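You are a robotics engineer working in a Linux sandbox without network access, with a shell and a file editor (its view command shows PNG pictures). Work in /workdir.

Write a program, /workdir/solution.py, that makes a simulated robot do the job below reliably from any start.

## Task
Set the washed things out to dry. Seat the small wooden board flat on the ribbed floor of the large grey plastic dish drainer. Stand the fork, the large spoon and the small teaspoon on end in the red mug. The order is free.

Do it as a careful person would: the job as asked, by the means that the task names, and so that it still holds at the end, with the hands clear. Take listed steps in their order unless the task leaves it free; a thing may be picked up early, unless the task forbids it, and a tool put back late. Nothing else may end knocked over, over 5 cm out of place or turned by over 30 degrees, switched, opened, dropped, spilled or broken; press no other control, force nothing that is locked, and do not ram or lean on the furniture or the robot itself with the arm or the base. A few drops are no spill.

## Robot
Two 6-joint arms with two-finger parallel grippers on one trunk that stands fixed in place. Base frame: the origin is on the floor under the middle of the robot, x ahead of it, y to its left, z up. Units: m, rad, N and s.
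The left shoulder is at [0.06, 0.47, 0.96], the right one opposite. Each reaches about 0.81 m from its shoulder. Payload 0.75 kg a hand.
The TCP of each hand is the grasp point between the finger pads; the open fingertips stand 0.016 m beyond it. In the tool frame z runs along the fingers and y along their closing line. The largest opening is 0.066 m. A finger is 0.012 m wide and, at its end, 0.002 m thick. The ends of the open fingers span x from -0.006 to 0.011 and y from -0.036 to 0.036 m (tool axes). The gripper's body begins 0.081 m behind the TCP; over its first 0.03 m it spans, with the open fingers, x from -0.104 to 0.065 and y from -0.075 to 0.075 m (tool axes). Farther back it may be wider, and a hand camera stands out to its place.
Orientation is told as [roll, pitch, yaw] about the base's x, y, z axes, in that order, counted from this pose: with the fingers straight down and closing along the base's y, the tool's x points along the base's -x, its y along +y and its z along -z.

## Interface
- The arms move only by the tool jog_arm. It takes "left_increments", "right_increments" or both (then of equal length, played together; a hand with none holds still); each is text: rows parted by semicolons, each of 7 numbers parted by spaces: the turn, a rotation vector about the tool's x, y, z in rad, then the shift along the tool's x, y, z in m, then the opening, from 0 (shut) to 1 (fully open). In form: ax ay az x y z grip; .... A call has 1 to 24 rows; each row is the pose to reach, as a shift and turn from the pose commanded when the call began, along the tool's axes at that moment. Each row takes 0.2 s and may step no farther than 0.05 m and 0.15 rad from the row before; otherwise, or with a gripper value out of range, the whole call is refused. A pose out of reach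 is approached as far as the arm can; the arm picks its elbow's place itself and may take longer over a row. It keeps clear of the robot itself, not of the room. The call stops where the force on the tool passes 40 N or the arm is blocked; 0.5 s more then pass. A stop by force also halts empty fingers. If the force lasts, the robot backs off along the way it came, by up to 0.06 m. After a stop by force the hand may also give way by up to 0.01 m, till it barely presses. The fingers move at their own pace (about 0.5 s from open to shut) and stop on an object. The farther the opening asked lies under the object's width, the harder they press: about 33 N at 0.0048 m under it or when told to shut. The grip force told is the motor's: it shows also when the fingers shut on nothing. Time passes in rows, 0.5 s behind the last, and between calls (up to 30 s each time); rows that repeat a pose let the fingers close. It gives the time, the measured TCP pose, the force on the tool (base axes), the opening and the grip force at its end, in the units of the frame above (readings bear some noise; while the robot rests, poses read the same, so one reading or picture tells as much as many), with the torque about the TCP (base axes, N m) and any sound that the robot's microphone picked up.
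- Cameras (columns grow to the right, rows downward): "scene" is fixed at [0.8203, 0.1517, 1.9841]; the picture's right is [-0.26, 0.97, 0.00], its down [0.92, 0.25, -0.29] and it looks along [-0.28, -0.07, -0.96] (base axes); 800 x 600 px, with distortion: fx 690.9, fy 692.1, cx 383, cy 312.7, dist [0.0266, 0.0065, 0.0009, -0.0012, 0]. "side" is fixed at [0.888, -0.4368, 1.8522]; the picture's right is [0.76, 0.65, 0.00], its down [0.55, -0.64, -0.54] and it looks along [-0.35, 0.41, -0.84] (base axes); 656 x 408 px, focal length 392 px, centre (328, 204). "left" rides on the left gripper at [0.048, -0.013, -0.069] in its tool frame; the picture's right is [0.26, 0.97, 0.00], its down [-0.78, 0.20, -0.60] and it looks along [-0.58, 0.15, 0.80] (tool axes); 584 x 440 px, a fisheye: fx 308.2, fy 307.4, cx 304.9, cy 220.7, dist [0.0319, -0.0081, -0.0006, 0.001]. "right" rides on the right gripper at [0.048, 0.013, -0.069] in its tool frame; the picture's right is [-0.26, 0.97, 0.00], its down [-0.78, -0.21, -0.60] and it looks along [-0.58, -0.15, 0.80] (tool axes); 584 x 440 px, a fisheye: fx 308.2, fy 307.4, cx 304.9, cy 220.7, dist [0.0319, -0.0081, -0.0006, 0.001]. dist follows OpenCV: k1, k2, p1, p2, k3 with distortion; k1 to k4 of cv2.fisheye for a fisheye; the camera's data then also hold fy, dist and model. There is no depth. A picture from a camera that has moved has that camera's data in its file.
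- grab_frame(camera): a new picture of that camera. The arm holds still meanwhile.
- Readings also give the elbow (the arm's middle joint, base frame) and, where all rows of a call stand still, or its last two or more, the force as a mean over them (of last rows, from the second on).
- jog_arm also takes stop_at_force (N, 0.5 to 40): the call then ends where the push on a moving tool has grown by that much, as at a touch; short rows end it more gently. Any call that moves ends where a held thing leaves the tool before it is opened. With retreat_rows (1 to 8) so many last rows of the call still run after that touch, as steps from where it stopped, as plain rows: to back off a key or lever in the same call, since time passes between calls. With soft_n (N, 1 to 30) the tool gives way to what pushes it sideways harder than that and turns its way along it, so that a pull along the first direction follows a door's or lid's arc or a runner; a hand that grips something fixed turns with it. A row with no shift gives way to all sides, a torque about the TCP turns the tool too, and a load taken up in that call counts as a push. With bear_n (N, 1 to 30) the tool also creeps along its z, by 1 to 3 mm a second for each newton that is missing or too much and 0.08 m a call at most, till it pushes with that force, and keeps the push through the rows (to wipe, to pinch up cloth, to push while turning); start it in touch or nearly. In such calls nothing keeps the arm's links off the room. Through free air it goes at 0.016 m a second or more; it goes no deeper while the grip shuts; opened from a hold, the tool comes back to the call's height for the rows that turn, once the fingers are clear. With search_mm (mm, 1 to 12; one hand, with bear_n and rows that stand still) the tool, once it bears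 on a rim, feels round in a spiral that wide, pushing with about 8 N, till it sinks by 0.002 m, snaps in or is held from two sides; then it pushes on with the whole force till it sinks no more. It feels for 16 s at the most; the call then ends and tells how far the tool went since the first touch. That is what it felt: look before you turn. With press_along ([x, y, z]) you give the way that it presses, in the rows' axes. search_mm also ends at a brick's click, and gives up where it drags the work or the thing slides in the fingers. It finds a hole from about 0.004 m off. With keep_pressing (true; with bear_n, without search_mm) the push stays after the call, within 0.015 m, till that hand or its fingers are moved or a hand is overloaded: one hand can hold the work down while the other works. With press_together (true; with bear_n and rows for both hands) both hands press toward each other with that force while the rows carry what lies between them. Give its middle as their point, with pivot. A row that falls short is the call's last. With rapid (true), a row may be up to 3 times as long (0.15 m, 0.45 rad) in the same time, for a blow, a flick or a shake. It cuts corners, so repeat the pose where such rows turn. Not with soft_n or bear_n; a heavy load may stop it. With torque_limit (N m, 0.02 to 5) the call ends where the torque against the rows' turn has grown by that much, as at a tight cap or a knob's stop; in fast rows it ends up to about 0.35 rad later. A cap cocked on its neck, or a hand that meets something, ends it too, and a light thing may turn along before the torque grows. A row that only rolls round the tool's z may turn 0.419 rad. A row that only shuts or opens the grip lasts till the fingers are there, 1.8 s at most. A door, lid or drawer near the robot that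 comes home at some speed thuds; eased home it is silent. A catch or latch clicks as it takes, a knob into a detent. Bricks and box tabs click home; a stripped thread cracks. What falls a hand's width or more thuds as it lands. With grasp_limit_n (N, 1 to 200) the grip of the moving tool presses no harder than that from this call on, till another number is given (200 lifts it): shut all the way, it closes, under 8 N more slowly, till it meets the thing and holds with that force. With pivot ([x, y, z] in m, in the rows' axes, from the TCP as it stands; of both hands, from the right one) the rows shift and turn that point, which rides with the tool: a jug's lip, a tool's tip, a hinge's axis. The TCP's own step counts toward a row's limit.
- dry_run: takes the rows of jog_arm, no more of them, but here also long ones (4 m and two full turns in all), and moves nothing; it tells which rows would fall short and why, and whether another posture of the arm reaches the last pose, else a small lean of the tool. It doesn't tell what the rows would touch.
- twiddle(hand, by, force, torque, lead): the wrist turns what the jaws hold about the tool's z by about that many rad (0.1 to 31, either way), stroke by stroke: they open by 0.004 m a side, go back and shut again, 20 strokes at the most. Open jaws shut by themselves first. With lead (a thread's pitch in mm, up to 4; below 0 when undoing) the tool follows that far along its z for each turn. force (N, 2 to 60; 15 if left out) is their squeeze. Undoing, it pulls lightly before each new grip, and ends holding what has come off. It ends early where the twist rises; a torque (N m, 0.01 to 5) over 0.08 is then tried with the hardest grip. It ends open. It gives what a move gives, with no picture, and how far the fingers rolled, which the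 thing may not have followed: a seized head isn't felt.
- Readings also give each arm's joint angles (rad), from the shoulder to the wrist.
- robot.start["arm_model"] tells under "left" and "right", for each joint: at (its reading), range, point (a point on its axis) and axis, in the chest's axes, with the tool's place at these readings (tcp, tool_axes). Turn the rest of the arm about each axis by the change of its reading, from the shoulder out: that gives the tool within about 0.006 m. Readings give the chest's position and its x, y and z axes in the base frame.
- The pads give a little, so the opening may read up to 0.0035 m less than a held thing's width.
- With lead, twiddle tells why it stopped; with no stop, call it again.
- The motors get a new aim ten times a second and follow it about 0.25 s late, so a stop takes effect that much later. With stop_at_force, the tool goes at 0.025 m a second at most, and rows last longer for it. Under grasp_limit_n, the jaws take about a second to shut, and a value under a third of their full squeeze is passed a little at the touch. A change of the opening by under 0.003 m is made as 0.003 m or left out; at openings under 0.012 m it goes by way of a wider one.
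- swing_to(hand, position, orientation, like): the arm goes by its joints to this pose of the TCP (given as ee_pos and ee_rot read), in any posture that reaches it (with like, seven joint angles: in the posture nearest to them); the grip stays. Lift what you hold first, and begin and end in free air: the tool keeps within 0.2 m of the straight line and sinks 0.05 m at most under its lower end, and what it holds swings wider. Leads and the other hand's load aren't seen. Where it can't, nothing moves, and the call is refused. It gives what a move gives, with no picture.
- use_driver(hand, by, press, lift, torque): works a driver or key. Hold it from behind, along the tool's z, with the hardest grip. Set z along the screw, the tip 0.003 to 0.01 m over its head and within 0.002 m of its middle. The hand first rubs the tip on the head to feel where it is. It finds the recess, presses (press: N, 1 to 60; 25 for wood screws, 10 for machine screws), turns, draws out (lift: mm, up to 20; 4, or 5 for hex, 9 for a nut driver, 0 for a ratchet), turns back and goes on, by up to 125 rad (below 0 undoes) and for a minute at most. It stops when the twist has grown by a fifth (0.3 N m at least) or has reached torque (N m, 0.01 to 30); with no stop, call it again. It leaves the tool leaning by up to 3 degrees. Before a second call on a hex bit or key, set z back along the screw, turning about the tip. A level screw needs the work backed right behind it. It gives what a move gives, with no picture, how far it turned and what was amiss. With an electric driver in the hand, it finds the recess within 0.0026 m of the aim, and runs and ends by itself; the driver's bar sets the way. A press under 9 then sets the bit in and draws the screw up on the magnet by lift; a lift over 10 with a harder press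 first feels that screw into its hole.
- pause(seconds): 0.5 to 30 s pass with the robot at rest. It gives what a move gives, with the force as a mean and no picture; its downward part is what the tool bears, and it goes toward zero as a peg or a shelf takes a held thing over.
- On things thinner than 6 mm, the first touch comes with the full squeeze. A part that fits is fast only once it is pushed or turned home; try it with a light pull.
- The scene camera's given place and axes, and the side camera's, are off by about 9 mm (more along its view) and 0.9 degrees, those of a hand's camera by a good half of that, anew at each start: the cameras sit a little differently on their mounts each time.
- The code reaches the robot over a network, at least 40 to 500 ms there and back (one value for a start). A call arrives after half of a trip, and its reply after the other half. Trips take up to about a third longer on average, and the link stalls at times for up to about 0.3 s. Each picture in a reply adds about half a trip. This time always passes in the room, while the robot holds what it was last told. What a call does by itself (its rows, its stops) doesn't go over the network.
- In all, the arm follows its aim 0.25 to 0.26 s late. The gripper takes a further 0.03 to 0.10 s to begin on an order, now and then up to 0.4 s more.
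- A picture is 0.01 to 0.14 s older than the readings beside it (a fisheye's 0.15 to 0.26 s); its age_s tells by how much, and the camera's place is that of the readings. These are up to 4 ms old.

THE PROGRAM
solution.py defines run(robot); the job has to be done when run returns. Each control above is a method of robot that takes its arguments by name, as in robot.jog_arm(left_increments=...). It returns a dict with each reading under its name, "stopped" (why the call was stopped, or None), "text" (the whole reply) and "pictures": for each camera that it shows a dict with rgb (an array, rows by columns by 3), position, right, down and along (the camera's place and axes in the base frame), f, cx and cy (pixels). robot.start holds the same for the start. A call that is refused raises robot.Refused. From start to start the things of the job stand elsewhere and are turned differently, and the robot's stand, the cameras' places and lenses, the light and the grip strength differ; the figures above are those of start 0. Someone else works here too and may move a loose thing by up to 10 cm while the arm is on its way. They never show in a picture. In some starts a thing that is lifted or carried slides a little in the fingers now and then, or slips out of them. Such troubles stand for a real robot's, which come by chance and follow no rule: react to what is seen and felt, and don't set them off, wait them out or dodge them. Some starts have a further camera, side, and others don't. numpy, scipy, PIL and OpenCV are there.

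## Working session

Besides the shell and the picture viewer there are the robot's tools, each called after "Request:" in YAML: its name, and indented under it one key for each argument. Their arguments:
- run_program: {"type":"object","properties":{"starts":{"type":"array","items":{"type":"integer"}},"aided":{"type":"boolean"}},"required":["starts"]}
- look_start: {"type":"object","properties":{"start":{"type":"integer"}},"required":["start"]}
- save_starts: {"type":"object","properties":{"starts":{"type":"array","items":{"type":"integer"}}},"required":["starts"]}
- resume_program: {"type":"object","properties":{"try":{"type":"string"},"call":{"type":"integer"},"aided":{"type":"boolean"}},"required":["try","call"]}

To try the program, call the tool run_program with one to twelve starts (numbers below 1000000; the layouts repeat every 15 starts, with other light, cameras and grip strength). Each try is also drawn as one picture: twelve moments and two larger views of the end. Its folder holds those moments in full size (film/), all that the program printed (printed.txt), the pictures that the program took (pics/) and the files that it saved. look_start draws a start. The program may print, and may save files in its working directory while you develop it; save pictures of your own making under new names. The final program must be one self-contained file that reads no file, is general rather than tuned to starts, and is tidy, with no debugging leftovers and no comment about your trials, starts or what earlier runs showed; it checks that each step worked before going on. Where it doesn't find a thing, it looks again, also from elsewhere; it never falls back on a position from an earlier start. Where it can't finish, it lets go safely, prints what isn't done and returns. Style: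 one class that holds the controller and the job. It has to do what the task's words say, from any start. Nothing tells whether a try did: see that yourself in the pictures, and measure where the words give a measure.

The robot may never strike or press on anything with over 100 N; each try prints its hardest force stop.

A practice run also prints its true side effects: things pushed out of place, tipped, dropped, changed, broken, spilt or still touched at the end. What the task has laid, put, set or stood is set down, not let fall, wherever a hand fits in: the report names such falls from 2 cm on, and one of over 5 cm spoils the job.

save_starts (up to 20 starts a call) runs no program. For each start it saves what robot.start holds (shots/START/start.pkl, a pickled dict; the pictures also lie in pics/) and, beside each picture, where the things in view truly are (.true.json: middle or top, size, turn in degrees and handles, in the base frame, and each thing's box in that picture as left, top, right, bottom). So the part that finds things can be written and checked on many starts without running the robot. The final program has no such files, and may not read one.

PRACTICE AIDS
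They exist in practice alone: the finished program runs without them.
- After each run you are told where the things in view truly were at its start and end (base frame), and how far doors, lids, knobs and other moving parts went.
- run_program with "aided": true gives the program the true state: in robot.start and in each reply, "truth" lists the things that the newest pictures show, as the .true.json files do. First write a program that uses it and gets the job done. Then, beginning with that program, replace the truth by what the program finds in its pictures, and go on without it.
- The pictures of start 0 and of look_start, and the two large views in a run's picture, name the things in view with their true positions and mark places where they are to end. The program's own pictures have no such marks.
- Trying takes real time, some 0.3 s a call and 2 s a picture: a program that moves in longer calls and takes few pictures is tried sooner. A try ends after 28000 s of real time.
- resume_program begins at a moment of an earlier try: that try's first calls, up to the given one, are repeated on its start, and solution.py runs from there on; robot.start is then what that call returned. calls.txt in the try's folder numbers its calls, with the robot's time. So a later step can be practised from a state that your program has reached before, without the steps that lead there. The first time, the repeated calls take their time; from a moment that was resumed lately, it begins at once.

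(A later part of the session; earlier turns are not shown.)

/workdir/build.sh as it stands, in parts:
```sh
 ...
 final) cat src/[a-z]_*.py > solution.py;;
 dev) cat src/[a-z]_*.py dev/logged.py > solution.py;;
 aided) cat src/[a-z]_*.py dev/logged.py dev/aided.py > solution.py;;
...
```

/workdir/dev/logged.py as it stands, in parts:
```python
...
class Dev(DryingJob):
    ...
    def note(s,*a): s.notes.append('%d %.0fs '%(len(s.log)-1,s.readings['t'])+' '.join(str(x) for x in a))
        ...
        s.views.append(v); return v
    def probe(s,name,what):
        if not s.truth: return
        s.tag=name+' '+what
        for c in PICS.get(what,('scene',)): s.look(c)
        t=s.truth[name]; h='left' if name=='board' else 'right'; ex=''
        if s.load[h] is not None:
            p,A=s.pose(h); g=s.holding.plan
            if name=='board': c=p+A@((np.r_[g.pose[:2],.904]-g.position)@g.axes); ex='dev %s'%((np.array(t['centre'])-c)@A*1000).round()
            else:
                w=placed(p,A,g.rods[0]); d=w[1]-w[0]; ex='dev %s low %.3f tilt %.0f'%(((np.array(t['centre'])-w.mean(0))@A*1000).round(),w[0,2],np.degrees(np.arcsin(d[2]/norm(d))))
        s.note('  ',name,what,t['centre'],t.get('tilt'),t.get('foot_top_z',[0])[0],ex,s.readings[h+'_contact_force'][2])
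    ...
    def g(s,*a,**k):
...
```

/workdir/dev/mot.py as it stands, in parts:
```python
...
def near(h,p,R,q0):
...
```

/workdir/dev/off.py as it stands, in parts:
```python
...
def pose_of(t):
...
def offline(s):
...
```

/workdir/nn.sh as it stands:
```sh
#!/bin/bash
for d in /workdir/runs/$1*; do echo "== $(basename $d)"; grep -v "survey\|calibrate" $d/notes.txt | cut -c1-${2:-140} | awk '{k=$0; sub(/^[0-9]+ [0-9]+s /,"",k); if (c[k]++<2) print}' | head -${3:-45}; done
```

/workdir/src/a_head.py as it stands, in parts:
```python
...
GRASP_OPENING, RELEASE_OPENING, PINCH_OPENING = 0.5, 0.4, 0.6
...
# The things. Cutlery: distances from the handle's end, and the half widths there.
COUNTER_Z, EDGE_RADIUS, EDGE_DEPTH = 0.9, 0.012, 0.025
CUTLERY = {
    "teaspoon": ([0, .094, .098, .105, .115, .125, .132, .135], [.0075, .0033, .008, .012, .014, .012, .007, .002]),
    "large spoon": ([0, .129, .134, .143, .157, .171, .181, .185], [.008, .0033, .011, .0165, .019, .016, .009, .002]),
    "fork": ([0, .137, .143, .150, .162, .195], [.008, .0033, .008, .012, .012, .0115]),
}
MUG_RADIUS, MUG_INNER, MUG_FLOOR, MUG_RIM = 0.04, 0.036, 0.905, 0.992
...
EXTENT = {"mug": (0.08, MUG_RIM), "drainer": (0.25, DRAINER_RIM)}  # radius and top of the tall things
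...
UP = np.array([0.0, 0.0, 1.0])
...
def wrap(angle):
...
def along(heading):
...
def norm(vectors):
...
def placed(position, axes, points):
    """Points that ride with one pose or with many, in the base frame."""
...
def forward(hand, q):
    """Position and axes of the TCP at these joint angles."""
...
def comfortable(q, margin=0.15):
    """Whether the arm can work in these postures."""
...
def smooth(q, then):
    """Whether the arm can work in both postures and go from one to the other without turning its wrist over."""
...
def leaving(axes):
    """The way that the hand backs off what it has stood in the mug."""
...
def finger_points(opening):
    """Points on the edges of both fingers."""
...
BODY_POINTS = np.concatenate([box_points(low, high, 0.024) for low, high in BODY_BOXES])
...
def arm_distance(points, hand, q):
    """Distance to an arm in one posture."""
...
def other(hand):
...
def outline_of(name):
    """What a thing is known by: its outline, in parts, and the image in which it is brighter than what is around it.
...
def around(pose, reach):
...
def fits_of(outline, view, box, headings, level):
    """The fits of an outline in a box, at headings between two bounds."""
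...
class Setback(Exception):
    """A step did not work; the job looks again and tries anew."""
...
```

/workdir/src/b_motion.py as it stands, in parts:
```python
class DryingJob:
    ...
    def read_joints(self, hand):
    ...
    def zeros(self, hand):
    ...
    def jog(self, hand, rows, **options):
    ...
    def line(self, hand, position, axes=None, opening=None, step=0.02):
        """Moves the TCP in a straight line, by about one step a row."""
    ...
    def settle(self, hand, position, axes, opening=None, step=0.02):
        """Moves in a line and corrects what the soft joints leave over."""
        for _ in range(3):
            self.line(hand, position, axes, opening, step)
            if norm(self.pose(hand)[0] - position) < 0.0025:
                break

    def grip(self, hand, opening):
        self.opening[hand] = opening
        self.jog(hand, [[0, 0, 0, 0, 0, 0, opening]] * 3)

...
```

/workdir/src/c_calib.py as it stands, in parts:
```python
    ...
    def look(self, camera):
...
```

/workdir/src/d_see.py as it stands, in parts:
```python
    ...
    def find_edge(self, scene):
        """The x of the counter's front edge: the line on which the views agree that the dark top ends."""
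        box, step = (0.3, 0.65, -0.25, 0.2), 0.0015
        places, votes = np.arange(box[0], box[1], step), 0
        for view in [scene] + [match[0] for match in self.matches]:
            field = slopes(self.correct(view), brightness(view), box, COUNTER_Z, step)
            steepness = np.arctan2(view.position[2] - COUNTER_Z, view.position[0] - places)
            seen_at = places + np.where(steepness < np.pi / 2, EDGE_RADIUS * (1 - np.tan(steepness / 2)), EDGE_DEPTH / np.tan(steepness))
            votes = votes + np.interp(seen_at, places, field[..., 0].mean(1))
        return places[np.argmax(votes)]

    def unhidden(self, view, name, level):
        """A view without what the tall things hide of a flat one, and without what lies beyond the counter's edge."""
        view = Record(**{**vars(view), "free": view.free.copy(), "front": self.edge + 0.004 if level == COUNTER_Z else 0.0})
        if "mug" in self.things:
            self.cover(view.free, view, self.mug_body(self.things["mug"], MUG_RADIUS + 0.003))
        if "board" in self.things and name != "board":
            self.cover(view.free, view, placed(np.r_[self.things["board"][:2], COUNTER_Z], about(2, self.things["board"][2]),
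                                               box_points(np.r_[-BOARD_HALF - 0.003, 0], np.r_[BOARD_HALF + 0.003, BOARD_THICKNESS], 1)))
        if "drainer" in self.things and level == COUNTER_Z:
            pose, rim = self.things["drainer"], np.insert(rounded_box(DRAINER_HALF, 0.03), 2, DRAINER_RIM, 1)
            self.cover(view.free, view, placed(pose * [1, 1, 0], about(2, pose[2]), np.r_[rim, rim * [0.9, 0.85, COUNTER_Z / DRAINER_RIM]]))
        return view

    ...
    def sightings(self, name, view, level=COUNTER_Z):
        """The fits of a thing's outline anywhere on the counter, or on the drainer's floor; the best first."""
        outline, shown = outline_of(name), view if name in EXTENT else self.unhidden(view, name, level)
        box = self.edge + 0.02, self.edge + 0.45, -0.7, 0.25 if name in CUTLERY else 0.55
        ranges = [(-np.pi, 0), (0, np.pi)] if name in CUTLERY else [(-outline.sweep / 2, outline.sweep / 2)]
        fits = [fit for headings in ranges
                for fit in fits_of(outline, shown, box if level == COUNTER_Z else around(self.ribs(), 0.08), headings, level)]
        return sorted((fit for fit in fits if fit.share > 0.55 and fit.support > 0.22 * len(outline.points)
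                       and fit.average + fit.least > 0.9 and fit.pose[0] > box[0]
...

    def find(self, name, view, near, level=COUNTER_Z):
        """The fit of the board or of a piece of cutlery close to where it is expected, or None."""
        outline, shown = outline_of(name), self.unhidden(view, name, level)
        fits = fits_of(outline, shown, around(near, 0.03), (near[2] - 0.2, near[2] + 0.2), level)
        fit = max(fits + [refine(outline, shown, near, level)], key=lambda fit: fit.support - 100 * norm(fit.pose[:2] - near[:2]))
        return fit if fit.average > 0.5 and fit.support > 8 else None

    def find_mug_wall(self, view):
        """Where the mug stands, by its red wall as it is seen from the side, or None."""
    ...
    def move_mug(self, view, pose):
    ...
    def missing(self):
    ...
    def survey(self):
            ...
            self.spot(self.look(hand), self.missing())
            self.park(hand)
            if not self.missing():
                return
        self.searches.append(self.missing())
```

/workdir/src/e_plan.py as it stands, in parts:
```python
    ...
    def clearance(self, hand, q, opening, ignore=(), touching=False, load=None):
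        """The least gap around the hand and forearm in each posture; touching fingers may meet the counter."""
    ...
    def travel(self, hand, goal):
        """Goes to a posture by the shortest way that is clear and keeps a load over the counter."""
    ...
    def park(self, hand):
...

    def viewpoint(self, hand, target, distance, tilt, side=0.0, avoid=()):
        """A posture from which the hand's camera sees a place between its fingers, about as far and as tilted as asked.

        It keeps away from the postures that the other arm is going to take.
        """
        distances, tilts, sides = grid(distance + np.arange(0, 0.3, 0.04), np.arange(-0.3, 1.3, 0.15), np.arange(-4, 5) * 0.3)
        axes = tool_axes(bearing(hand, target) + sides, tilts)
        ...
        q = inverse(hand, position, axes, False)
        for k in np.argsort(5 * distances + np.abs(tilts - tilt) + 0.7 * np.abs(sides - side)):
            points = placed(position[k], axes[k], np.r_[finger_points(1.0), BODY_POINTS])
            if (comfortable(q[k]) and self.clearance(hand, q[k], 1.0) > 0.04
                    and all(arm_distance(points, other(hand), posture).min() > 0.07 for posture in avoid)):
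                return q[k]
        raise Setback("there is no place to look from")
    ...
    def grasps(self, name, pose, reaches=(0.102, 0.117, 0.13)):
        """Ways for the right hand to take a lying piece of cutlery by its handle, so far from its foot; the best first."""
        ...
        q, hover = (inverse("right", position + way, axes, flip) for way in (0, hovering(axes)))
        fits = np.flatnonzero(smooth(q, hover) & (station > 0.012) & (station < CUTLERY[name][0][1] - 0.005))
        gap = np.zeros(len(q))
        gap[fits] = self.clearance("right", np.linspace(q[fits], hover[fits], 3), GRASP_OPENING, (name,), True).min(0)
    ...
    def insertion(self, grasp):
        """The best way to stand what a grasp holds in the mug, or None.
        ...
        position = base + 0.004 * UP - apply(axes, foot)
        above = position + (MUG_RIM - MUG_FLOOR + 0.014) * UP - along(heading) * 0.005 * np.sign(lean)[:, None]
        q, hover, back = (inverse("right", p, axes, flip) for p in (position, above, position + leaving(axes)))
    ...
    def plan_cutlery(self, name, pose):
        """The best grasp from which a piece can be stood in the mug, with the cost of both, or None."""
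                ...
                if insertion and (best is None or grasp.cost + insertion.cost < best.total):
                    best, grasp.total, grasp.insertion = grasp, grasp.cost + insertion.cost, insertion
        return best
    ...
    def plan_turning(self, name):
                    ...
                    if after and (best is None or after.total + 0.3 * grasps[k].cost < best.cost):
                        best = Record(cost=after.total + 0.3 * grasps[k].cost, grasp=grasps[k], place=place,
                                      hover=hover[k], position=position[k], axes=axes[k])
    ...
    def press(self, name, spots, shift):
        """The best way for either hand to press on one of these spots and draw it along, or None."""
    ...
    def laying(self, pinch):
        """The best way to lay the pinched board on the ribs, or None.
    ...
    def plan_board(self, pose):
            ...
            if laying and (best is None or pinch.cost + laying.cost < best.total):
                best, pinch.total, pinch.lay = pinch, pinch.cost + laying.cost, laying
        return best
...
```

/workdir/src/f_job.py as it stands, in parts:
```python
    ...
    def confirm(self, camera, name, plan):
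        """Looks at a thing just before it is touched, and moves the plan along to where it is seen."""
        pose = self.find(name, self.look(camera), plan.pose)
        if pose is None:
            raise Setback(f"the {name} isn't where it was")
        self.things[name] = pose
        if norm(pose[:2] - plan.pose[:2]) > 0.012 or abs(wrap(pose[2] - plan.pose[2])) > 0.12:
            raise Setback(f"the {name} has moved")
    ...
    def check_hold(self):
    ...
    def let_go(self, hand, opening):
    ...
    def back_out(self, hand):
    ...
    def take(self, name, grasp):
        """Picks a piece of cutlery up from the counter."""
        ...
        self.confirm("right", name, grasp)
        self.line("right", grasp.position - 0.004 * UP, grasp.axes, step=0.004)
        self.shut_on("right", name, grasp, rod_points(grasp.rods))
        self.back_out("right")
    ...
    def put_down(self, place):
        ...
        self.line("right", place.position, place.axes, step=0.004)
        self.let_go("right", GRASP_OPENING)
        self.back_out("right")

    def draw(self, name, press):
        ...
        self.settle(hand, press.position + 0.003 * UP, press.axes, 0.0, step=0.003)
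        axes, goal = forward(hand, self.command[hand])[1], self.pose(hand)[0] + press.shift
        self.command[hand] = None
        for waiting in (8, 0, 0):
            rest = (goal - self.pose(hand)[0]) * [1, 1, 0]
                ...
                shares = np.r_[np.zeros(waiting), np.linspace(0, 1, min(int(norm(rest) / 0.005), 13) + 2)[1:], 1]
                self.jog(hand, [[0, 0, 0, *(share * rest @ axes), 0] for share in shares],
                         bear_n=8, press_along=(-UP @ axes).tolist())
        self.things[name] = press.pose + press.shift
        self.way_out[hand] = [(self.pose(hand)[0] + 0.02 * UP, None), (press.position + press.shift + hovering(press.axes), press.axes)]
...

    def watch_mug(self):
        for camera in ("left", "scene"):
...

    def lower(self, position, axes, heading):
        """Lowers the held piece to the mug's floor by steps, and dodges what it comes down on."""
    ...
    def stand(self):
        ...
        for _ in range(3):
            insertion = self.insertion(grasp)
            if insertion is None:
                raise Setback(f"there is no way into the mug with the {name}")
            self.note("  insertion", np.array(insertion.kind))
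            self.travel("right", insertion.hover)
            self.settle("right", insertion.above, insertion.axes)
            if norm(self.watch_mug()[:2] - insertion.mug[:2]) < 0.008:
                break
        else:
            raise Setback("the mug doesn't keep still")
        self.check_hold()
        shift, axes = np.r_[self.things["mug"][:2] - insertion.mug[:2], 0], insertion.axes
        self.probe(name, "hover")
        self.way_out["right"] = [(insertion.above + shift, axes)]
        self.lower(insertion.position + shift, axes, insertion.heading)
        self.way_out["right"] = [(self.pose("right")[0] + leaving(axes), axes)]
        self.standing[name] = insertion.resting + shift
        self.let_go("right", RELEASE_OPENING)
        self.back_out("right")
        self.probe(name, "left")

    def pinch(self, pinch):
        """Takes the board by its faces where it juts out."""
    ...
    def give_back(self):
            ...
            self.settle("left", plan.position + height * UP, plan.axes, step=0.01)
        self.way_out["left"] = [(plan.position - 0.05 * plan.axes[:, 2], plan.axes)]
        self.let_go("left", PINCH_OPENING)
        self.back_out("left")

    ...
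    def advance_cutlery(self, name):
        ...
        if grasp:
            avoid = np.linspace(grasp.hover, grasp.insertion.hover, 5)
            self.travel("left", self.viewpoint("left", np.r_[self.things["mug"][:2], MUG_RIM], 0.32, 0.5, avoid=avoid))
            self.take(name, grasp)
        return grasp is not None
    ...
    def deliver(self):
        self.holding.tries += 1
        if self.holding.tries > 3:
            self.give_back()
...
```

View /workdir/pics/a.png

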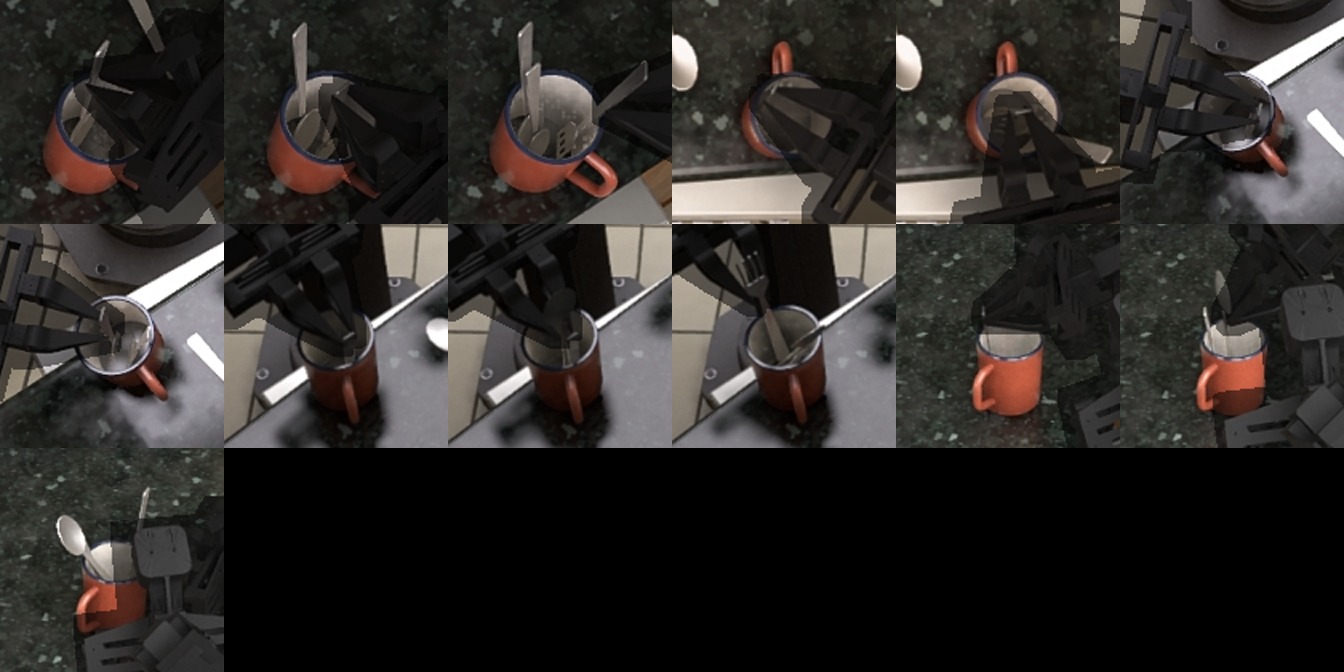

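```bash
cd /workdir && python - <<'E'
import re
def sub(f,a,b,n=1):
    s=open('src/'+f).read(); assert s.count(a)>=1,(f,a); assert n==0 or s.count(a)==n,(f,a,s.count(a)); open('src/'+f,'w').write(s.replace(a,b))
sub('d_see.py','''        """A view without what the tall things hide of a flat one, and without what lies beyond the counter's edge."""
''','''        """A view without what the tall things hide of a flat one, and without what lies beyond the counter's edge."""
        if name in EXTENT:
            return view
''')
sub('d_see.py','view if name in EXTENT else self.unhidden(view, name, level)','self.unhidden(view, name, level)')
sub('d_see.py','''        """The fit of the board or of a piece of cutlery close to where it is expected, or None."""
        outline, shown = outline_of(name), self.unhidden(view, name, level)
        fits = fits_of(outline, shown, around(near, 0.03), (near[2] - 0.2, near[2] + 0.2), level)
''','''        """The fit of a thing close to where it is expected, or None."""
        outline, shown = outline_of(name), self.unhidden(view, name, level)
        fits = fits_of(outline, shown, around(near, 0.03), near[2] + np.sign(outline.sweep) * np.array([-0.2, 0.2]), level)
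''')
sub('d_see.py','return places[np.argmax(votes)]','return places[np.argmax(votes)] - EDGE_BLUR')
sub('a_head.py','COUNTER_Z, EDGE_RADIUS, EDGE_DEPTH = 0.9, 0.012, 0.025\n','COUNTER_Z, EDGE_RADIUS, EDGE_DEPTH = 0.9, 0.012, 0.025\nEDGE_BLUR = 0.003  # the rounded edge catches the light, and so seems to lie farther in\n')
sub('c_calib.py','''            self.park(hand)
''','''            self.park(hand)
        self.edge = self.find_edge(scene)
''')
sub('b_motion.py','''    def grip(self''','''    def bear(self, hand, force, shifts, openings):
        """Presses down with a force, while the tool goes through these level shifts and these openings."""
        axes = forward(hand, self.read_joints(hand))[1]
        self.command[hand], self.opening[hand] = None, openings[-1]
        self.jog(hand, np.c_[0 * shifts, shifts @ axes, openings], bear_n=force, press_along=(-UP @ axes).tolist())

    def grip(self''')
sub('e_plan.py','''        fits = np.flatnonzero(smooth(q, hover) & (station > 0.012) & (station < CUTLERY[name][0][1] - 0.005))
''','''        fingers = placed(position, axes, finger_points(GRASP_OPENING)) - rods[0, 0]
        on_head = np.any((fingers[..., 2] < 0.012) & (fingers @ along(pose[2]) > CUTLERY[name][0][1] + 0.005), -1)
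        fits = np.flatnonzero(smooth(q, hover) & (station > 0.012) & (station < CUTLERY[name][0][1]) & ~on_head)
''')
sub('e_plan.py','(MUG_RIM - MUG_FLOOR + 0.014)','(MUG_RIM - MUG_FLOOR + 0.02)')
sub('e_plan.py','grasp=grasps[k], place=place,','grasp=grasps[k], pose=place,')
sub('f_job.py','''        pose = self.find(name, self.look(camera), plan.pose)
        if pose is None:
            raise Setback(f"the {name} isn't where it was")
        self.things[name] = pose
''','''        fit = self.find(name, self.look(camera), plan.pose)
        self.seen(name, camera, fit, plan.pose)
        if fit is None:
            del self.things[name]
            raise Setback(f"the {name} isn't where it was")
        pose = self.things[name] = fit.pose
''')
sub('f_job.py','''        self.line("right", grasp.position - 0.004 * UP, grasp.axes, step=0.004)
''','''        self.line("right", grasp.position, grasp.axes, step=0.004)
        self.bear("right", 3, np.zeros((7, 3)), [GRASP_OPENING] * 7)
''')
sub('f_job.py','''        self.let_go("right", GRASP_OPENING)
''','''        self.things[self.holding.name] = place.pose
        self.let_go("right", GRASP_OPENING)
''')
sub('f_job.py','''        axes, goal = forward(hand, self.command[hand])[1], self.pose(hand)[0] + press.shift
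        self.command[hand] = None
''','''        goal = self.pose(hand)[0] + press.shift
''')
sub('f_job.py','''                self.jog(hand, [[0, 0, 0, *(share * rest @ axes), 0] for share in shares],
                         bear_n=8, press_along=(-UP @ axes).tolist())
''','''                self.bear(hand, 8, np.outer(shares, rest), 0 * shares)
''')
s=open('src/f_job.py').read(); a=s.index('    def watch_mug'); b=s.index('    def lower(')
s=s[:a]+'''    def mug_stands_at(self, pose):
        """Looks for the mug anew, from the side if the hand hides it, and tells whether it still stands at this place."""
        view = self.look("scene")
        fits = [fit for fit in [self.find("mug", view, pose)] if fit] or self.sightings("mug", view)
        self.seen("mug", "scene", fits[0] if fits else None, pose)
        if fits:
            found, tolerance = fits[0].pose, 0.004
        else:
            self.travel("left", self.viewpoint("left", np.r_[pose[:2], MUG_RIM], 0.32, 0.5))
            view = self.look("left")
            found, tolerance = self.find_mug_wall(view), 0.012
            self.note("  wall", found, pose)
            self.park("left")
        if found is None:
            raise Setback("the mug can't be seen")
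        if norm(found[:2] - pose[:2]) > tolerance:
            self.move_mug(view, found)
        return norm(found[:2] - pose[:2]) <= tolerance

'''+s[b:]
a=s.index('        for _ in range(3):\n            insertion'); b=s.index('    def pinch(self')
s=s[:a]+'''        insertion = self.insertion(grasp)
        if insertion is None:
            raise Setback(f"there is no way into the mug with the {name}")
        self.note("  insertion", np.array(insertion.kind))
        self.travel("right", insertion.hover)
        self.settle("right", insertion.above, insertion.axes)
        self.check_hold()
        if not self.mug_stands_at(insertion.mug):
            raise Setback("the mug has moved")
        self.probe(name, "hover")
        self.way_out["right"] = [(insertion.above, insertion.axes)]
        self.lower(insertion.position, insertion.axes, insertion.heading)
        if not self.mug_stands_at(insertion.mug):
            raise Setback("the mug has moved")
        self.check_hold()
        self.way_out["right"] = [(self.pose("right")[0] + leaving(insertion.axes), insertion.axes)]
        self.standing[name] = insertion.resting
        self.let_go("right", RELEASE_OPENING)
        self.back_out("right")
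        self.probe(name, "left")

'''+s[b:]
s=s.replace('''            avoid = np.linspace(grasp.hover, grasp.insertion.hover, 5)
            self.travel("left", self.viewpoint("left", np.r_[self.things["mug"][:2], MUG_RIM], 0.32, 0.5, avoid=avoid))
''','')
s=s.replace('''        self.way_out["left"] = [(plan.position - 0.05 * plan.axes[:, 2], plan.axes)]
        self.let_go''','''        self.way_out["left"] = [(plan.position - 0.05 * plan.axes[:, 2], plan.axes)]
        self.things["board"] = plan.pose
        self.let_go''').replace('self.holding.tries > 3','self.holding.tries > 4')
open('src/f_job.py','w').write(s)
sub('e_plan.py','''    def viewpoint(self, hand, target, distance, tilt, side=0.0, avoid=()):
        """A posture from which the hand's camera sees a place between its fingers, about as far and as tilted as asked.

        It keeps away from the postures that the other arm is going to take.
        """
''','''    def viewpoint(self, hand, target, distance, tilt):
        """A posture from which the hand's camera sees a place between its fingers, about as far and as tilted as asked."""
''')
sub('e_plan.py','''0.7 * np.abs(sides - side)):
            points = placed(position[k], axes[k], np.r_[finger_points(1.0), BODY_POINTS])
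            if (comfortable(q[k]) and self.clearance(hand, q[k], 1.0) > 0.04
                    and all(arm_distance(points, other(hand), posture).min() > 0.07 for posture in avoid)):
''','''0.7 * np.abs(sides)):
            if comfortable(q[k]) and self.clearance(hand, q[k], 1.0) > 0.04:
''')
sub('e_plan.py','best, grasp.total, grasp.insertion = grasp, grasp.cost + insertion.cost, insertion','best, grasp.total = grasp, grasp.cost + insertion.cost')
sub('e_plan.py','best, pinch.total, pinch.lay = pinch, pinch.cost + laying.cost, laying','best, pinch.total = pinch, pinch.cost + laying.cost')
s=open('dev/logged.py').read()
s=s.replace('''    def probe(s''','''    def seen(s,name,cam,fit,near):
        ex=''
        if fit and name in s.truth: ex='true err %s'%((fit.pose-pose_of(s.truth[name])[1])[:2]*1000).round()
        if fit is None or norm((fit.pose-near)[:2])>.005 or fit.average<.58: s.note('   see',name,cam,None if fit is None else '%s a%.2f s%.0f'%(((fit.pose-near)*[1000,1000,57]).round(),fit.average,fit.support),ex)
    def survey(s):
        super().survey()
        if s.truth:
            e={n:wrap((s.things[n]-pose_of(s.truth[n])[1])*[1,1,2 if n=='board' else 1])*[1000,1000,57] for n in s.things if n in s.truth}
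            if not hasattr(s,'e0'): s.e0=1; s.note('   errs','edge %.4f'%s.edge,*['%s%s'%(n[:2],x.round().astype(int)) for n,x in e.items()])
            bad=[(n,x.round()) for n,x in e.items() if norm(x[:2])>12 or abs(x[2])>(8 if n!='mug' else 35)]
            if bad: s.note('   BAD',bad)
        if s.missing(): s.note('   MISSING',s.missing())
    def probe(s''').replace("PICS.get(what,('scene',))","PICS.get(what,('scene',) if what in('hover','entry','left','out') else ())")
s=s.replace("        t=s.truth[name]; h=","        if what not in('hover','entry','left','out'): return\n        t=s.truth[name]; h=")
open('dev/logged.py','w').write(s)
E
./build.sh dev
python - <<'E'
import sys; sys.path.insert(0,'/workdir'); import tools_m
from off import *
for s in range(15):
    j=offline(s); o=[]
    for n in CUTLERY:
        t=time.time(); g=j.plan_cutlery(n,j.things[n]); o.append('%s %s'%(n[:5],None if g is None else '%.1f %s'%(g.total,np.round(g.kind[:4],2))))
    print(s,' | '.join(o))
E
```

```text
0 teasp 1.0 [1.   0.12 0.2  0.  ] | large 1.9 [1.   0.13 0.6  0.  ] | fork 1.2 [1.   0.12 0.1  3.14]
1 teasp 2.2 [ 1.    0.12 -0.1   0.  ] | large 1.2 [1.   0.12 0.6  0.  ] | fork 0.7 [1.   0.12 0.2  0.  ]
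2 teasp None | large None | fork 0.8 [1.   0.12 0.2  0.  ]
3 teasp 1.4 [1.   0.12 0.   0.  ] | large 3.8 [1.   0.13 0.8  3.14] | fork 0.8 [1.   0.12 0.2  0.  ]
4 teasp 0.7 [1.   0.12 0.2  0.  ] | large 1.5 [0.   0.12 0.5  0.  ] | fork 1.1 [1.   0.12 0.1  3.14]
5 teasp 1.0 [1.   0.12 0.2  0.  ] | large 1.7 [0.   0.12 0.2  0.  ] | fork 1.7 [0.   0.12 0.5  0.  ]
6 teasp 0.8 [1.   0.12 0.3  0.  ] | large 1.0 [1.   0.12 0.2  0.  ] | fork 0.8 [1.   0.12 0.2  0.  ]
7 teasp None | large 1.1 [1.   0.12 0.4  0.  ] | fork 0.8 [1.   0.12 0.2  0.  ]
8 teasp 3.6 [1.  0.1 0.1 0. ] | large 1.0 [1.   0.12 0.4  0.  ] | fork 0.8 [1.   0.12 0.2  0.  ]
9 teasp 1.1 [1.   0.12 0.2  0.  ] | large 1.0 [1.   0.12 0.4  0.  ] | fork 0.8 [1.   0.12 0.2  0.  ]
10 teasp None | large 1.0 [1.   0.12 0.2  0.  ] | fork 0.8 [1.   0.12 0.2  0.  ]
11 teasp 0.7 [1.   0.12 0.2  0.  ] | large 1.5 [1.   0.12 0.8  0.  ] | fork 0.9 [1.   0.12 0.2  0.  ]
12 teasp 1.0 [1.   0.12 0.2  0.  ] | large 1.1 [1.   0.12 0.4  0.  ] | fork 0.9 [1.   0.12 0.1  0.  ]
13 teasp 3.4 [ 1.    0.12 -0.2   3.14] | large 1.1 [1.   0.12 0.5  0.  ] | fork 1.8 [ 1.    0.13 -0.2   0.  ]
14 teasp 1.1 [1.   0.12 0.4  0.  ] | large 2.5 [0.   0.12 0.5  0.  ] | fork 0.8 [1.   0.12 0.2  0.  ]
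```

Request:
run_program:
  starts: [19,21,22]
  aided: true

```text
start 19: the program ran to its end; ended at 334 s after 202 calls; force stops 0; side effects: none; picture: runs/022_start19/film.png
truly, at the start (base frame, m): small board middle [0.562, 0.092, 0.904], turned 102.0 degrees; plastic dish drainer top [0.702, 0.365, 0.92], turned -96.0 degrees; teaspoon middle [0.529, -0.293, 0.904], turned -104.0 degrees; mug top [0.588, -0.189, 0.905], turned 98.0 degrees; fork middle [0.538, -0.482, 0.904], turned 103.0 degrees; dessert spoon middle [0.56, -0.055, 0.904], turned 104.0 degrees; mug middle [0.586, -0.172, 0.946], turned 98.0 degrees; dishwasher power button middle [0.404, -0.175, 0.776], slid to -0.0 (shut 0.0, open 0.003); dishwasher start button middle [0.407, -0.13, 0.753], slid to -0.0 (shut 0.0, open 0.003); dishwasher half load button middle [0.409, -0.092, 0.753], slid to -0.0 (shut 0.0, open 0.003); dishwasher cancel button middle [0.412, -0.055, 0.753], slid to -0.0 (shut 0.0, open 0.003)
truly, at the end (base frame, m): small board middle [0.72, 0.366, 0.924], turned 81.0 degrees; plastic dish drainer top [0.702, 0.365, 0.92], turned -96.0 degrees; teaspoon middle [0.596, -0.174, 0.968], turned 139.0 degrees; mug top [0.588, -0.189, 0.905], turned 97.0 degrees; fork middle [0.585, -0.22, 1.002], turned 174.0 degrees; dessert spoon middle [0.6, -0.175, 0.988], turned -41.0 degrees; mixer bottle middle [0.237, -0.736, 1.056], turned -140.0 degrees; mixer bottle middle [0.347, -0.788, 1.056], turned -152.0 degrees; sports bottle cap middle [0.487, -0.771, 1.106], turned -145.0 degrees; sports bottle cap middle [0.547, -0.735, 1.106], turned 150.0 degrees; drink bottle cap middle [0.427, -0.808, 1.127], turned -150.0 degrees; sports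 bottle middle [0.487, -0.771, 1.001], turned -145.0 degrees; sports bottle middle [0.547, -0.735, 1.001], turned 150.0 degrees; sports bottle middle [0.08, -0.71, 1.001], turned -170.0 degrees; drink bottle middle [0.427, -0.808, 1.011], turned -150.0 degrees; sports bottle cap middle [0.3, -0.88, 1.106], turned 180.0 degrees
truly, parts that move: dishwasher power button slides from 0 (shut) to 3 (open) mm: -0 at the start, -0 to -0 on the way, -0 at the end; dishwasher start button slides from 0 (shut) to 3 (open) mm: -0 at the start, -0 to -0 on the way, -0 at the end; dishwasher half load button slides from 0 (shut) to 3 (open) mm: -0 at the start, -0 to -0 on the way, -0 at the end; dishwasher cancel button slides from 0 (shut) to 3 (open) mm: -0 at the start, -0 to -0 on the way, -0 at the end; dishwasher programme dial turns from 0 (shut) to 120 (open) degrees: -0 at the start, -0 to -0 on the way, -0 at the end

start 21: the program ran to its end; ended at 355 s after 198 calls; force stops 0; side effects: none; picture: runs/022_start21/film.png
truly, at the start (base frame, m): small board middle [0.52, 0.008, 0.904], turned 91.0 degrees; plastic dish drainer top [0.702, 0.315, 0.92], turned -96.0 degrees; teaspoon middle [0.602, -0.321, 0.904], turned -96.0 degrees; mug top [0.624, -0.215, 0.905], turned 164.0 degrees; fork middle [0.535, -0.445, 0.904], turned 49.0 degrees; dessert spoon middle [0.52, -0.1, 0.904], turned -90.0 degrees; dishwasher power button middle [0.404, -0.225, 0.776], slid to -0.0 (shut 0.0, open 0.003); mug middle [0.607, -0.21, 0.946], turned 164.0 degrees; dishwasher start button middle [0.407, -0.18, 0.753], slid to -0.0 (shut 0.0, open 0.003); plastic dish drainer middle [0.732, 0.312, 0.949], turned -96.0 degrees; dishwasher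 half load button middle [0.409, -0.142, 0.753], slid to -0.0 (shut 0.0, open 0.003); dishwasher cancel button middle [0.412, -0.105, 0.753], slid to -0.0 (shut 0.0, open 0.003); draining mat middle [0.755, 0.46, 0.906], turned -92.0 degrees; drip towel middle [0.755, 0.46, 0.902], turned -92.0 degrees; wire dish rack middle [0.732, 0.668, 0.948], turned -96.0 degrees
truly, at the end (base frame, m): small board middle [0.722, 0.317, 0.924], turned 84.0 degrees; plastic dish drainer top [0.702, 0.315, 0.92], turned -96.0 degrees; teaspoon middle [0.642, -0.2, 0.972], turned 136.0 degrees; fork middle [0.596, -0.235, 1.002], turned 125.0 degrees; dessert spoon middle [0.639, -0.199, 0.996], turned 136.0 degrees; mixer bottle middle [0.237, -0.786, 1.056], turned -140.0 degrees; mixer bottle middle [0.347, -0.838, 1.056], turned -152.0 degrees; sports bottle cap middle [0.547, -0.785, 1.106], turned 150.0 degrees; sports bottle cap middle [0.487, -0.821, 1.106], turned -145.0 degrees; sports bottle middle [0.08, -0.76, 1.001], turned -170.0 degrees; sports bottle middle [0.547, -0.785, 1.001], turned 150.0 degrees; sports bottle middle [0.487, -0.821, 1.001], turned -145.0 degrees; drink bottle middle [0.427, -0.858, 1.011], turned -150.0 degrees; mug middle [0.607, -0.211, 0.946], turned 162.0 degrees; dishwasher power button middle [0.404, -0.225, 0.776], slid to -0.0 (shut 0.0, open 0.003)
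truly, parts that move: dishwasher power button slides from 0 (shut) to 3 (open) mm: -0 at the start, -0 to -0 on the way, -0 at the end; dishwasher start button slides from 0 (shut) to 3 (open) mm: -0 at the start, -0 to -0 on the way, -0 at the end; dishwasher half load button slides from 0 (shut) to 3 (open) mm: -0 at the start, -0 to -0 on the way, -0 at the end; dishwasher cancel button slides from 0 (shut) to 3 (open) mm: -0 at the start, -0 to -0 on the way, -0 at the end; dishwasher programme dial turns from 0 (shut) to 120 (open) degrees: -0 at the start, -0 to -0 on the way, -0 at the end

start 22: the program ran to its end; ended at 368 s after 215 calls; force stops 0; side effects: none; picture: runs/022_start22/film.png
truly, at the start (base frame, m): small board middle [0.537, 0.062, 0.904], turned 99.0 degrees; plastic dish drainer top [0.702, 0.365, 0.92], turned -96.0 degrees; teaspoon middle [0.618, -0.27, 0.904], turned 75.0 degrees; mug top [0.572, -0.163, 0.905], turned 0.0 degrees; fork middle [0.505, -0.495, 0.904], turned 50.0 degrees; dessert spoon middle [0.526, -0.06, 0.904], turned -99.0 degrees; mug middle [0.589, -0.163, 0.946], turned 0.0 degrees; dishwasher power button middle [0.404, -0.175, 0.776], slid to -0.0 (shut 0.0, open 0.003); dishwasher start button middle [0.407, -0.13, 0.753], slid to -0.0 (shut 0.0, open 0.003); dishwasher half load button middle [0.409, -0.092, 0.753], slid to -0.0 (shut 0.0, open 0.003)
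truly, at the end (base frame, m): small board middle [0.713, 0.36, 0.924], turned 74.0 degrees; plastic dish drainer top [0.702, 0.365, 0.92], turned -96.0 degrees; teaspoon middle [0.586, -0.153, 0.971], turned 106.0 degrees; fork middle [0.538, -0.16, 1.001], turned 83.0 degrees; dessert spoon middle [0.6, -0.154, 0.997], turned 106.0 degrees; mixer bottle middle [0.237, -0.736, 1.056], turned -140.0 degrees; mixer bottle middle [0.347, -0.788, 1.056], turned -152.0 degrees; sports bottle cap middle [0.487, -0.771, 1.106], turned -145.0 degrees; sports bottle cap middle [0.546, -0.735, 1.106], turned 150.0 degrees; sports bottle middle [0.08, -0.71, 1.001], turned -170.0 degrees; sports bottle middle [0.487, -0.771, 1.001], turned -145.0 degrees; sports bottle middle [0.546, -0.735, 1.001], turned 150.0 degrees; drink bottle middle [0.426, -0.808, 1.011], turned -150.0 degrees; sports bottle cap middle [0.3, -0.88, 1.106], turned 180.0 degrees; mixer bottle middle [0.11, -0.82, 1.056], turned -160.0 degrees; sports bottle cap middle [0.405, -0.895, 1.106], turned -50.0 degrees
truly, parts that move: dishwasher power button slides from 0 (shut) to 3 (open) mm: -0 at the start, -0 to -0 on the way, -0 at the end; dishwasher start button slides from 0 (shut) to 3 (open) mm: -0 at the start, -0 to -0 on the way, -0 at the end; dishwasher half load button slides from 0 (shut) to 3 (open) mm: -0 at the start, -0 to -0 on the way, -0 at the end; dishwasher cancel button slides from 0 (shut) to 3 (open) mm: -0 at the start, -0 to -0 on the way, -0 at the end; dishwasher programme dial turns from 0 (shut) to 120 (open) degrees: -0 at the start, -0 to -0 on the way, -0 at the end
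```

```bash
cd /workdir && ./nn.sh 022 170 50
```

```text
== 022_start19
55 90s    errs edge 0.4530 dr[-2 -2  0] mu[ -1  -3 -18] bo[-2 -2  1] la[-1 -3 -1] te[-2 -3 -1] fo[-1 -2 -1]
55 90s draw board (0.0, 0.0, 0.38, 0.0, 0.033)
73 118s pinch  (0.012, 0.0, 1.571, 0.0, 0.026, 0.007)
83 140s lay 
83 140s   laying [0.    0.    0.8   0.3   0.028 0.01 ]
86 146s    board entry [0.671, 0.37, 1.068] 46 1.022 dev [ 4.  0. -0.] -3.0
95 163s    board out [0.72, 0.366, 0.924] 0 0.92  -9.0
101 176s   board namespace(pose=array([0.719, 0.363, 1.411]), share=1.0, support=70.12059816218218, average=0.841244958822179, least=0.8330805284803221) namespace(pose=ar
101 176s take teaspoon (1.0, 0.117, 0.2, 0.0, 0.0, 0.0, 0.03)
114 193s stand 
114 193s   insertion [0.4   0.12  0.015 0.    0.021 0.669]
119 201s    teaspoon hover [0.603, -0.175, 1.083] 91 1.016 dev [0. 0. 6.] low 1.017 tilt 83 2.7
133 221s    teaspoon left [0.599, -0.176, 0.972] 90 0.905  -2.0
136 226s take large spoon (0.0, 0.117, 0.4, 0.0, 0.0, 0.0, 0.029)
150 250s stand 
150 250s   insertion [0.4   0.12  0.    0.    0.017 1.1  ]
156 260s    large spoon hover [0.592, -0.188, 1.111] 80 1.018 dev [ 5. -0. -2.] low 1.014 tilt 83 -8.5
167 276s    large spoon left [0.601, -0.176, 0.987] 59 0.905  0.9
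170 280s take fork (1.0, 0.117, 0.0, 3.142, 0.0, 0.0, 0.03)
181 302s   insertion [ 1.    -0.12  -0.015  0.     0.02   0.82 ]
187 311s    fork hover [0.586, -0.213, 1.108] 100 1.011 dev [ 3. -1.  1.] low 1.014 tilt 83 -6.0
198 327s    fork left [0.585, -0.22, 1.002] 97 0.905  -5.5
202 333s END cpu 52 [-0.171 -0.313  0.499  0.177 -0.272  0.303] [ 0.46  -0.22   0.095 -1.879  0.231 -0.803]
== 022_start21
51 83s    errs edge 0.4515 dr[-5  4  0] mu[-1  2 -4] bo[-1  2  0] fo[ 1  3 -1] te[-1  3  0] la[-2  2  1]
51 83s draw board (0.0, 0.0, 0.54, 0.0, 0.038)
70 118s pinch  (0.0, 0.0, 1.571, 0.0, 0.025, 0.006)
80 141s lay 
80 141s   laying [0.    0.    0.8   0.3   0.028 0.01 ]
82 147s    board entry [0.674, 0.319, 1.062] 46 1.015 dev [-2.  4.  6.] -8.9
91 164s    board out [0.722, 0.317, 0.924] 0 0.92  -7.8
97 178s   board namespace(pose=array([0.717, 0.32 , 1.477]), share=1.0, support=78.40277379093803, average=0.9054478706729995, least=0.8862841714587206) namespace(pose=ar
97 178s take teaspoon (1.0, 0.117, 0.3, 0.0, 0.0, 0.0, 0.024)
108 194s stand 
108 194s   insertion [0.4   0.12  0.015 0.    0.027 0.677]
115 205s    teaspoon hover [0.634, -0.204, 1.082] 83 1.015 dev [-0.  1. -4.] low 1.014 tilt 83 -3.6
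126 222s    teaspoon left [0.64, -0.197, 0.972] 77 0.905  -1.4
129 227s take large spoon (1.0, 0.117, 0.2, 0.0, 0.0, 0.0, 0.03)
140 249s stand 
140 249s   insertion [0.4   0.12  0.    0.    0.018 1.113]
147 261s    large spoon hover [0.627, -0.211, 1.11] 90 1.017 dev [ 2.  1. -2.] low 1.016 tilt 83 2.7
161 283s    large spoon left [0.625, -0.212, 0.997] 90 0.905  -3.3
164 289s take fork (1.0, 0.117, 0.2, 0.0, 0.0, 0.0, 0.03)
170 303s    see fork right [ 3. -2. -1.] a0.56 s27 true err [ 5. -1.]
175 312s   insertion [ 0.2   -0.12  -0.015  0.     0.017  0.995]
180 325s    fork hover [0.603, -0.227, 1.102] 98 1.005 dev [-9.  1. -1.] low 1.014 tilt 84 -3.1
194 347s    fork left [0.596, -0.235, 1.002] 101 0.905  -5.3
198 355s END cpu 51 [ 0.364 -0.051  0.001 -0.147 -0.377  0.593] [ 0.819 -0.057 -0.072 -1.215  1.918  1.393]
== 022_start22
55 88s    errs edge 0.4590 dr[3 3 0] mu[6 0 0] bo[6 1 0] la[5 1 0] fo[ 8 -1  0] te[6 1 1]
55 88s draw board (0.0, 0.0, 0.46, 0.0, 0.038)
72 115s pinch  (0.036, 0.0, 1.571, 0.0, 0.026, 0.007)
84 138s lay 
84 138s   laying [0.    0.    0.8   0.3   0.028 0.01 ]
87 146s    board entry [0.67, 0.368, 1.069] 45 1.024 dev [-4. -3. -5.] -5.5
94 160s    board out [0.713, 0.36, 0.924] 0 0.92  -7.9
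100 174s   board namespace(pose=array([0.717, 0.362, 1.301]), share=0.66503143, support=53.96541212030428, average=0.9231178130976262, least=0.9254987420305449) namespace
100 174s take large spoon (1.0, 0.117, 0.5, 0.0, 0.0, 1.0, 0.03)
112 192s stand 
112 192s   insertion [-0.2    0.12   0.015  1.     0.029  0.832]
117 201s    large spoon hover [0.594, -0.158, 1.114] 84 1.022 dev [ 2. -1. -7.] low 1.016 tilt 83 7.9
128 216s    large spoon left [0.6, -0.154, 0.997] 79 0.905  -0.6
131 222s take teaspoon (1.0, 0.117, -0.4, 3.142, -0.12, 0.0, 0.018)
143 249s put_down 
153 266s take teaspoon (1.0, 0.117, 0.1, 0.0, 0.0, 0.0, 0.03)
164 287s stand 
164 287s   insertion [-0.2    0.12   0.     0.     0.016  1.032]
169 295s    teaspoon hover [0.576, -0.162, 1.084] 83 1.017 dev [-0. -1. -5.] low 1.016 tilt 83 4.4
180 310s    teaspoon left [0.586, -0.153, 0.971] 76 0.905  -4.4
183 315s take fork (1.0, 0.117, 0.1, 0.0, 0.0, 0.0, 0.03)
194 338s   insertion [-0.6   -0.12  -0.015  0.     0.021  0.872]
200 347s    fork hover [0.552, -0.162, 1.107] 97 1.01 dev [-5.  0. -4.] low 1.015 tilt 83 -3.2
211 362s    fork left [0.538, -0.16, 1.001] 102 0.905  -5.5
215 368s END cpu 63 [ 1.414  0.402 -0.657 -3.605 -0.826  0.499] [-0.397  0.138 -0.026  1.551 -1.526  0.429]
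```

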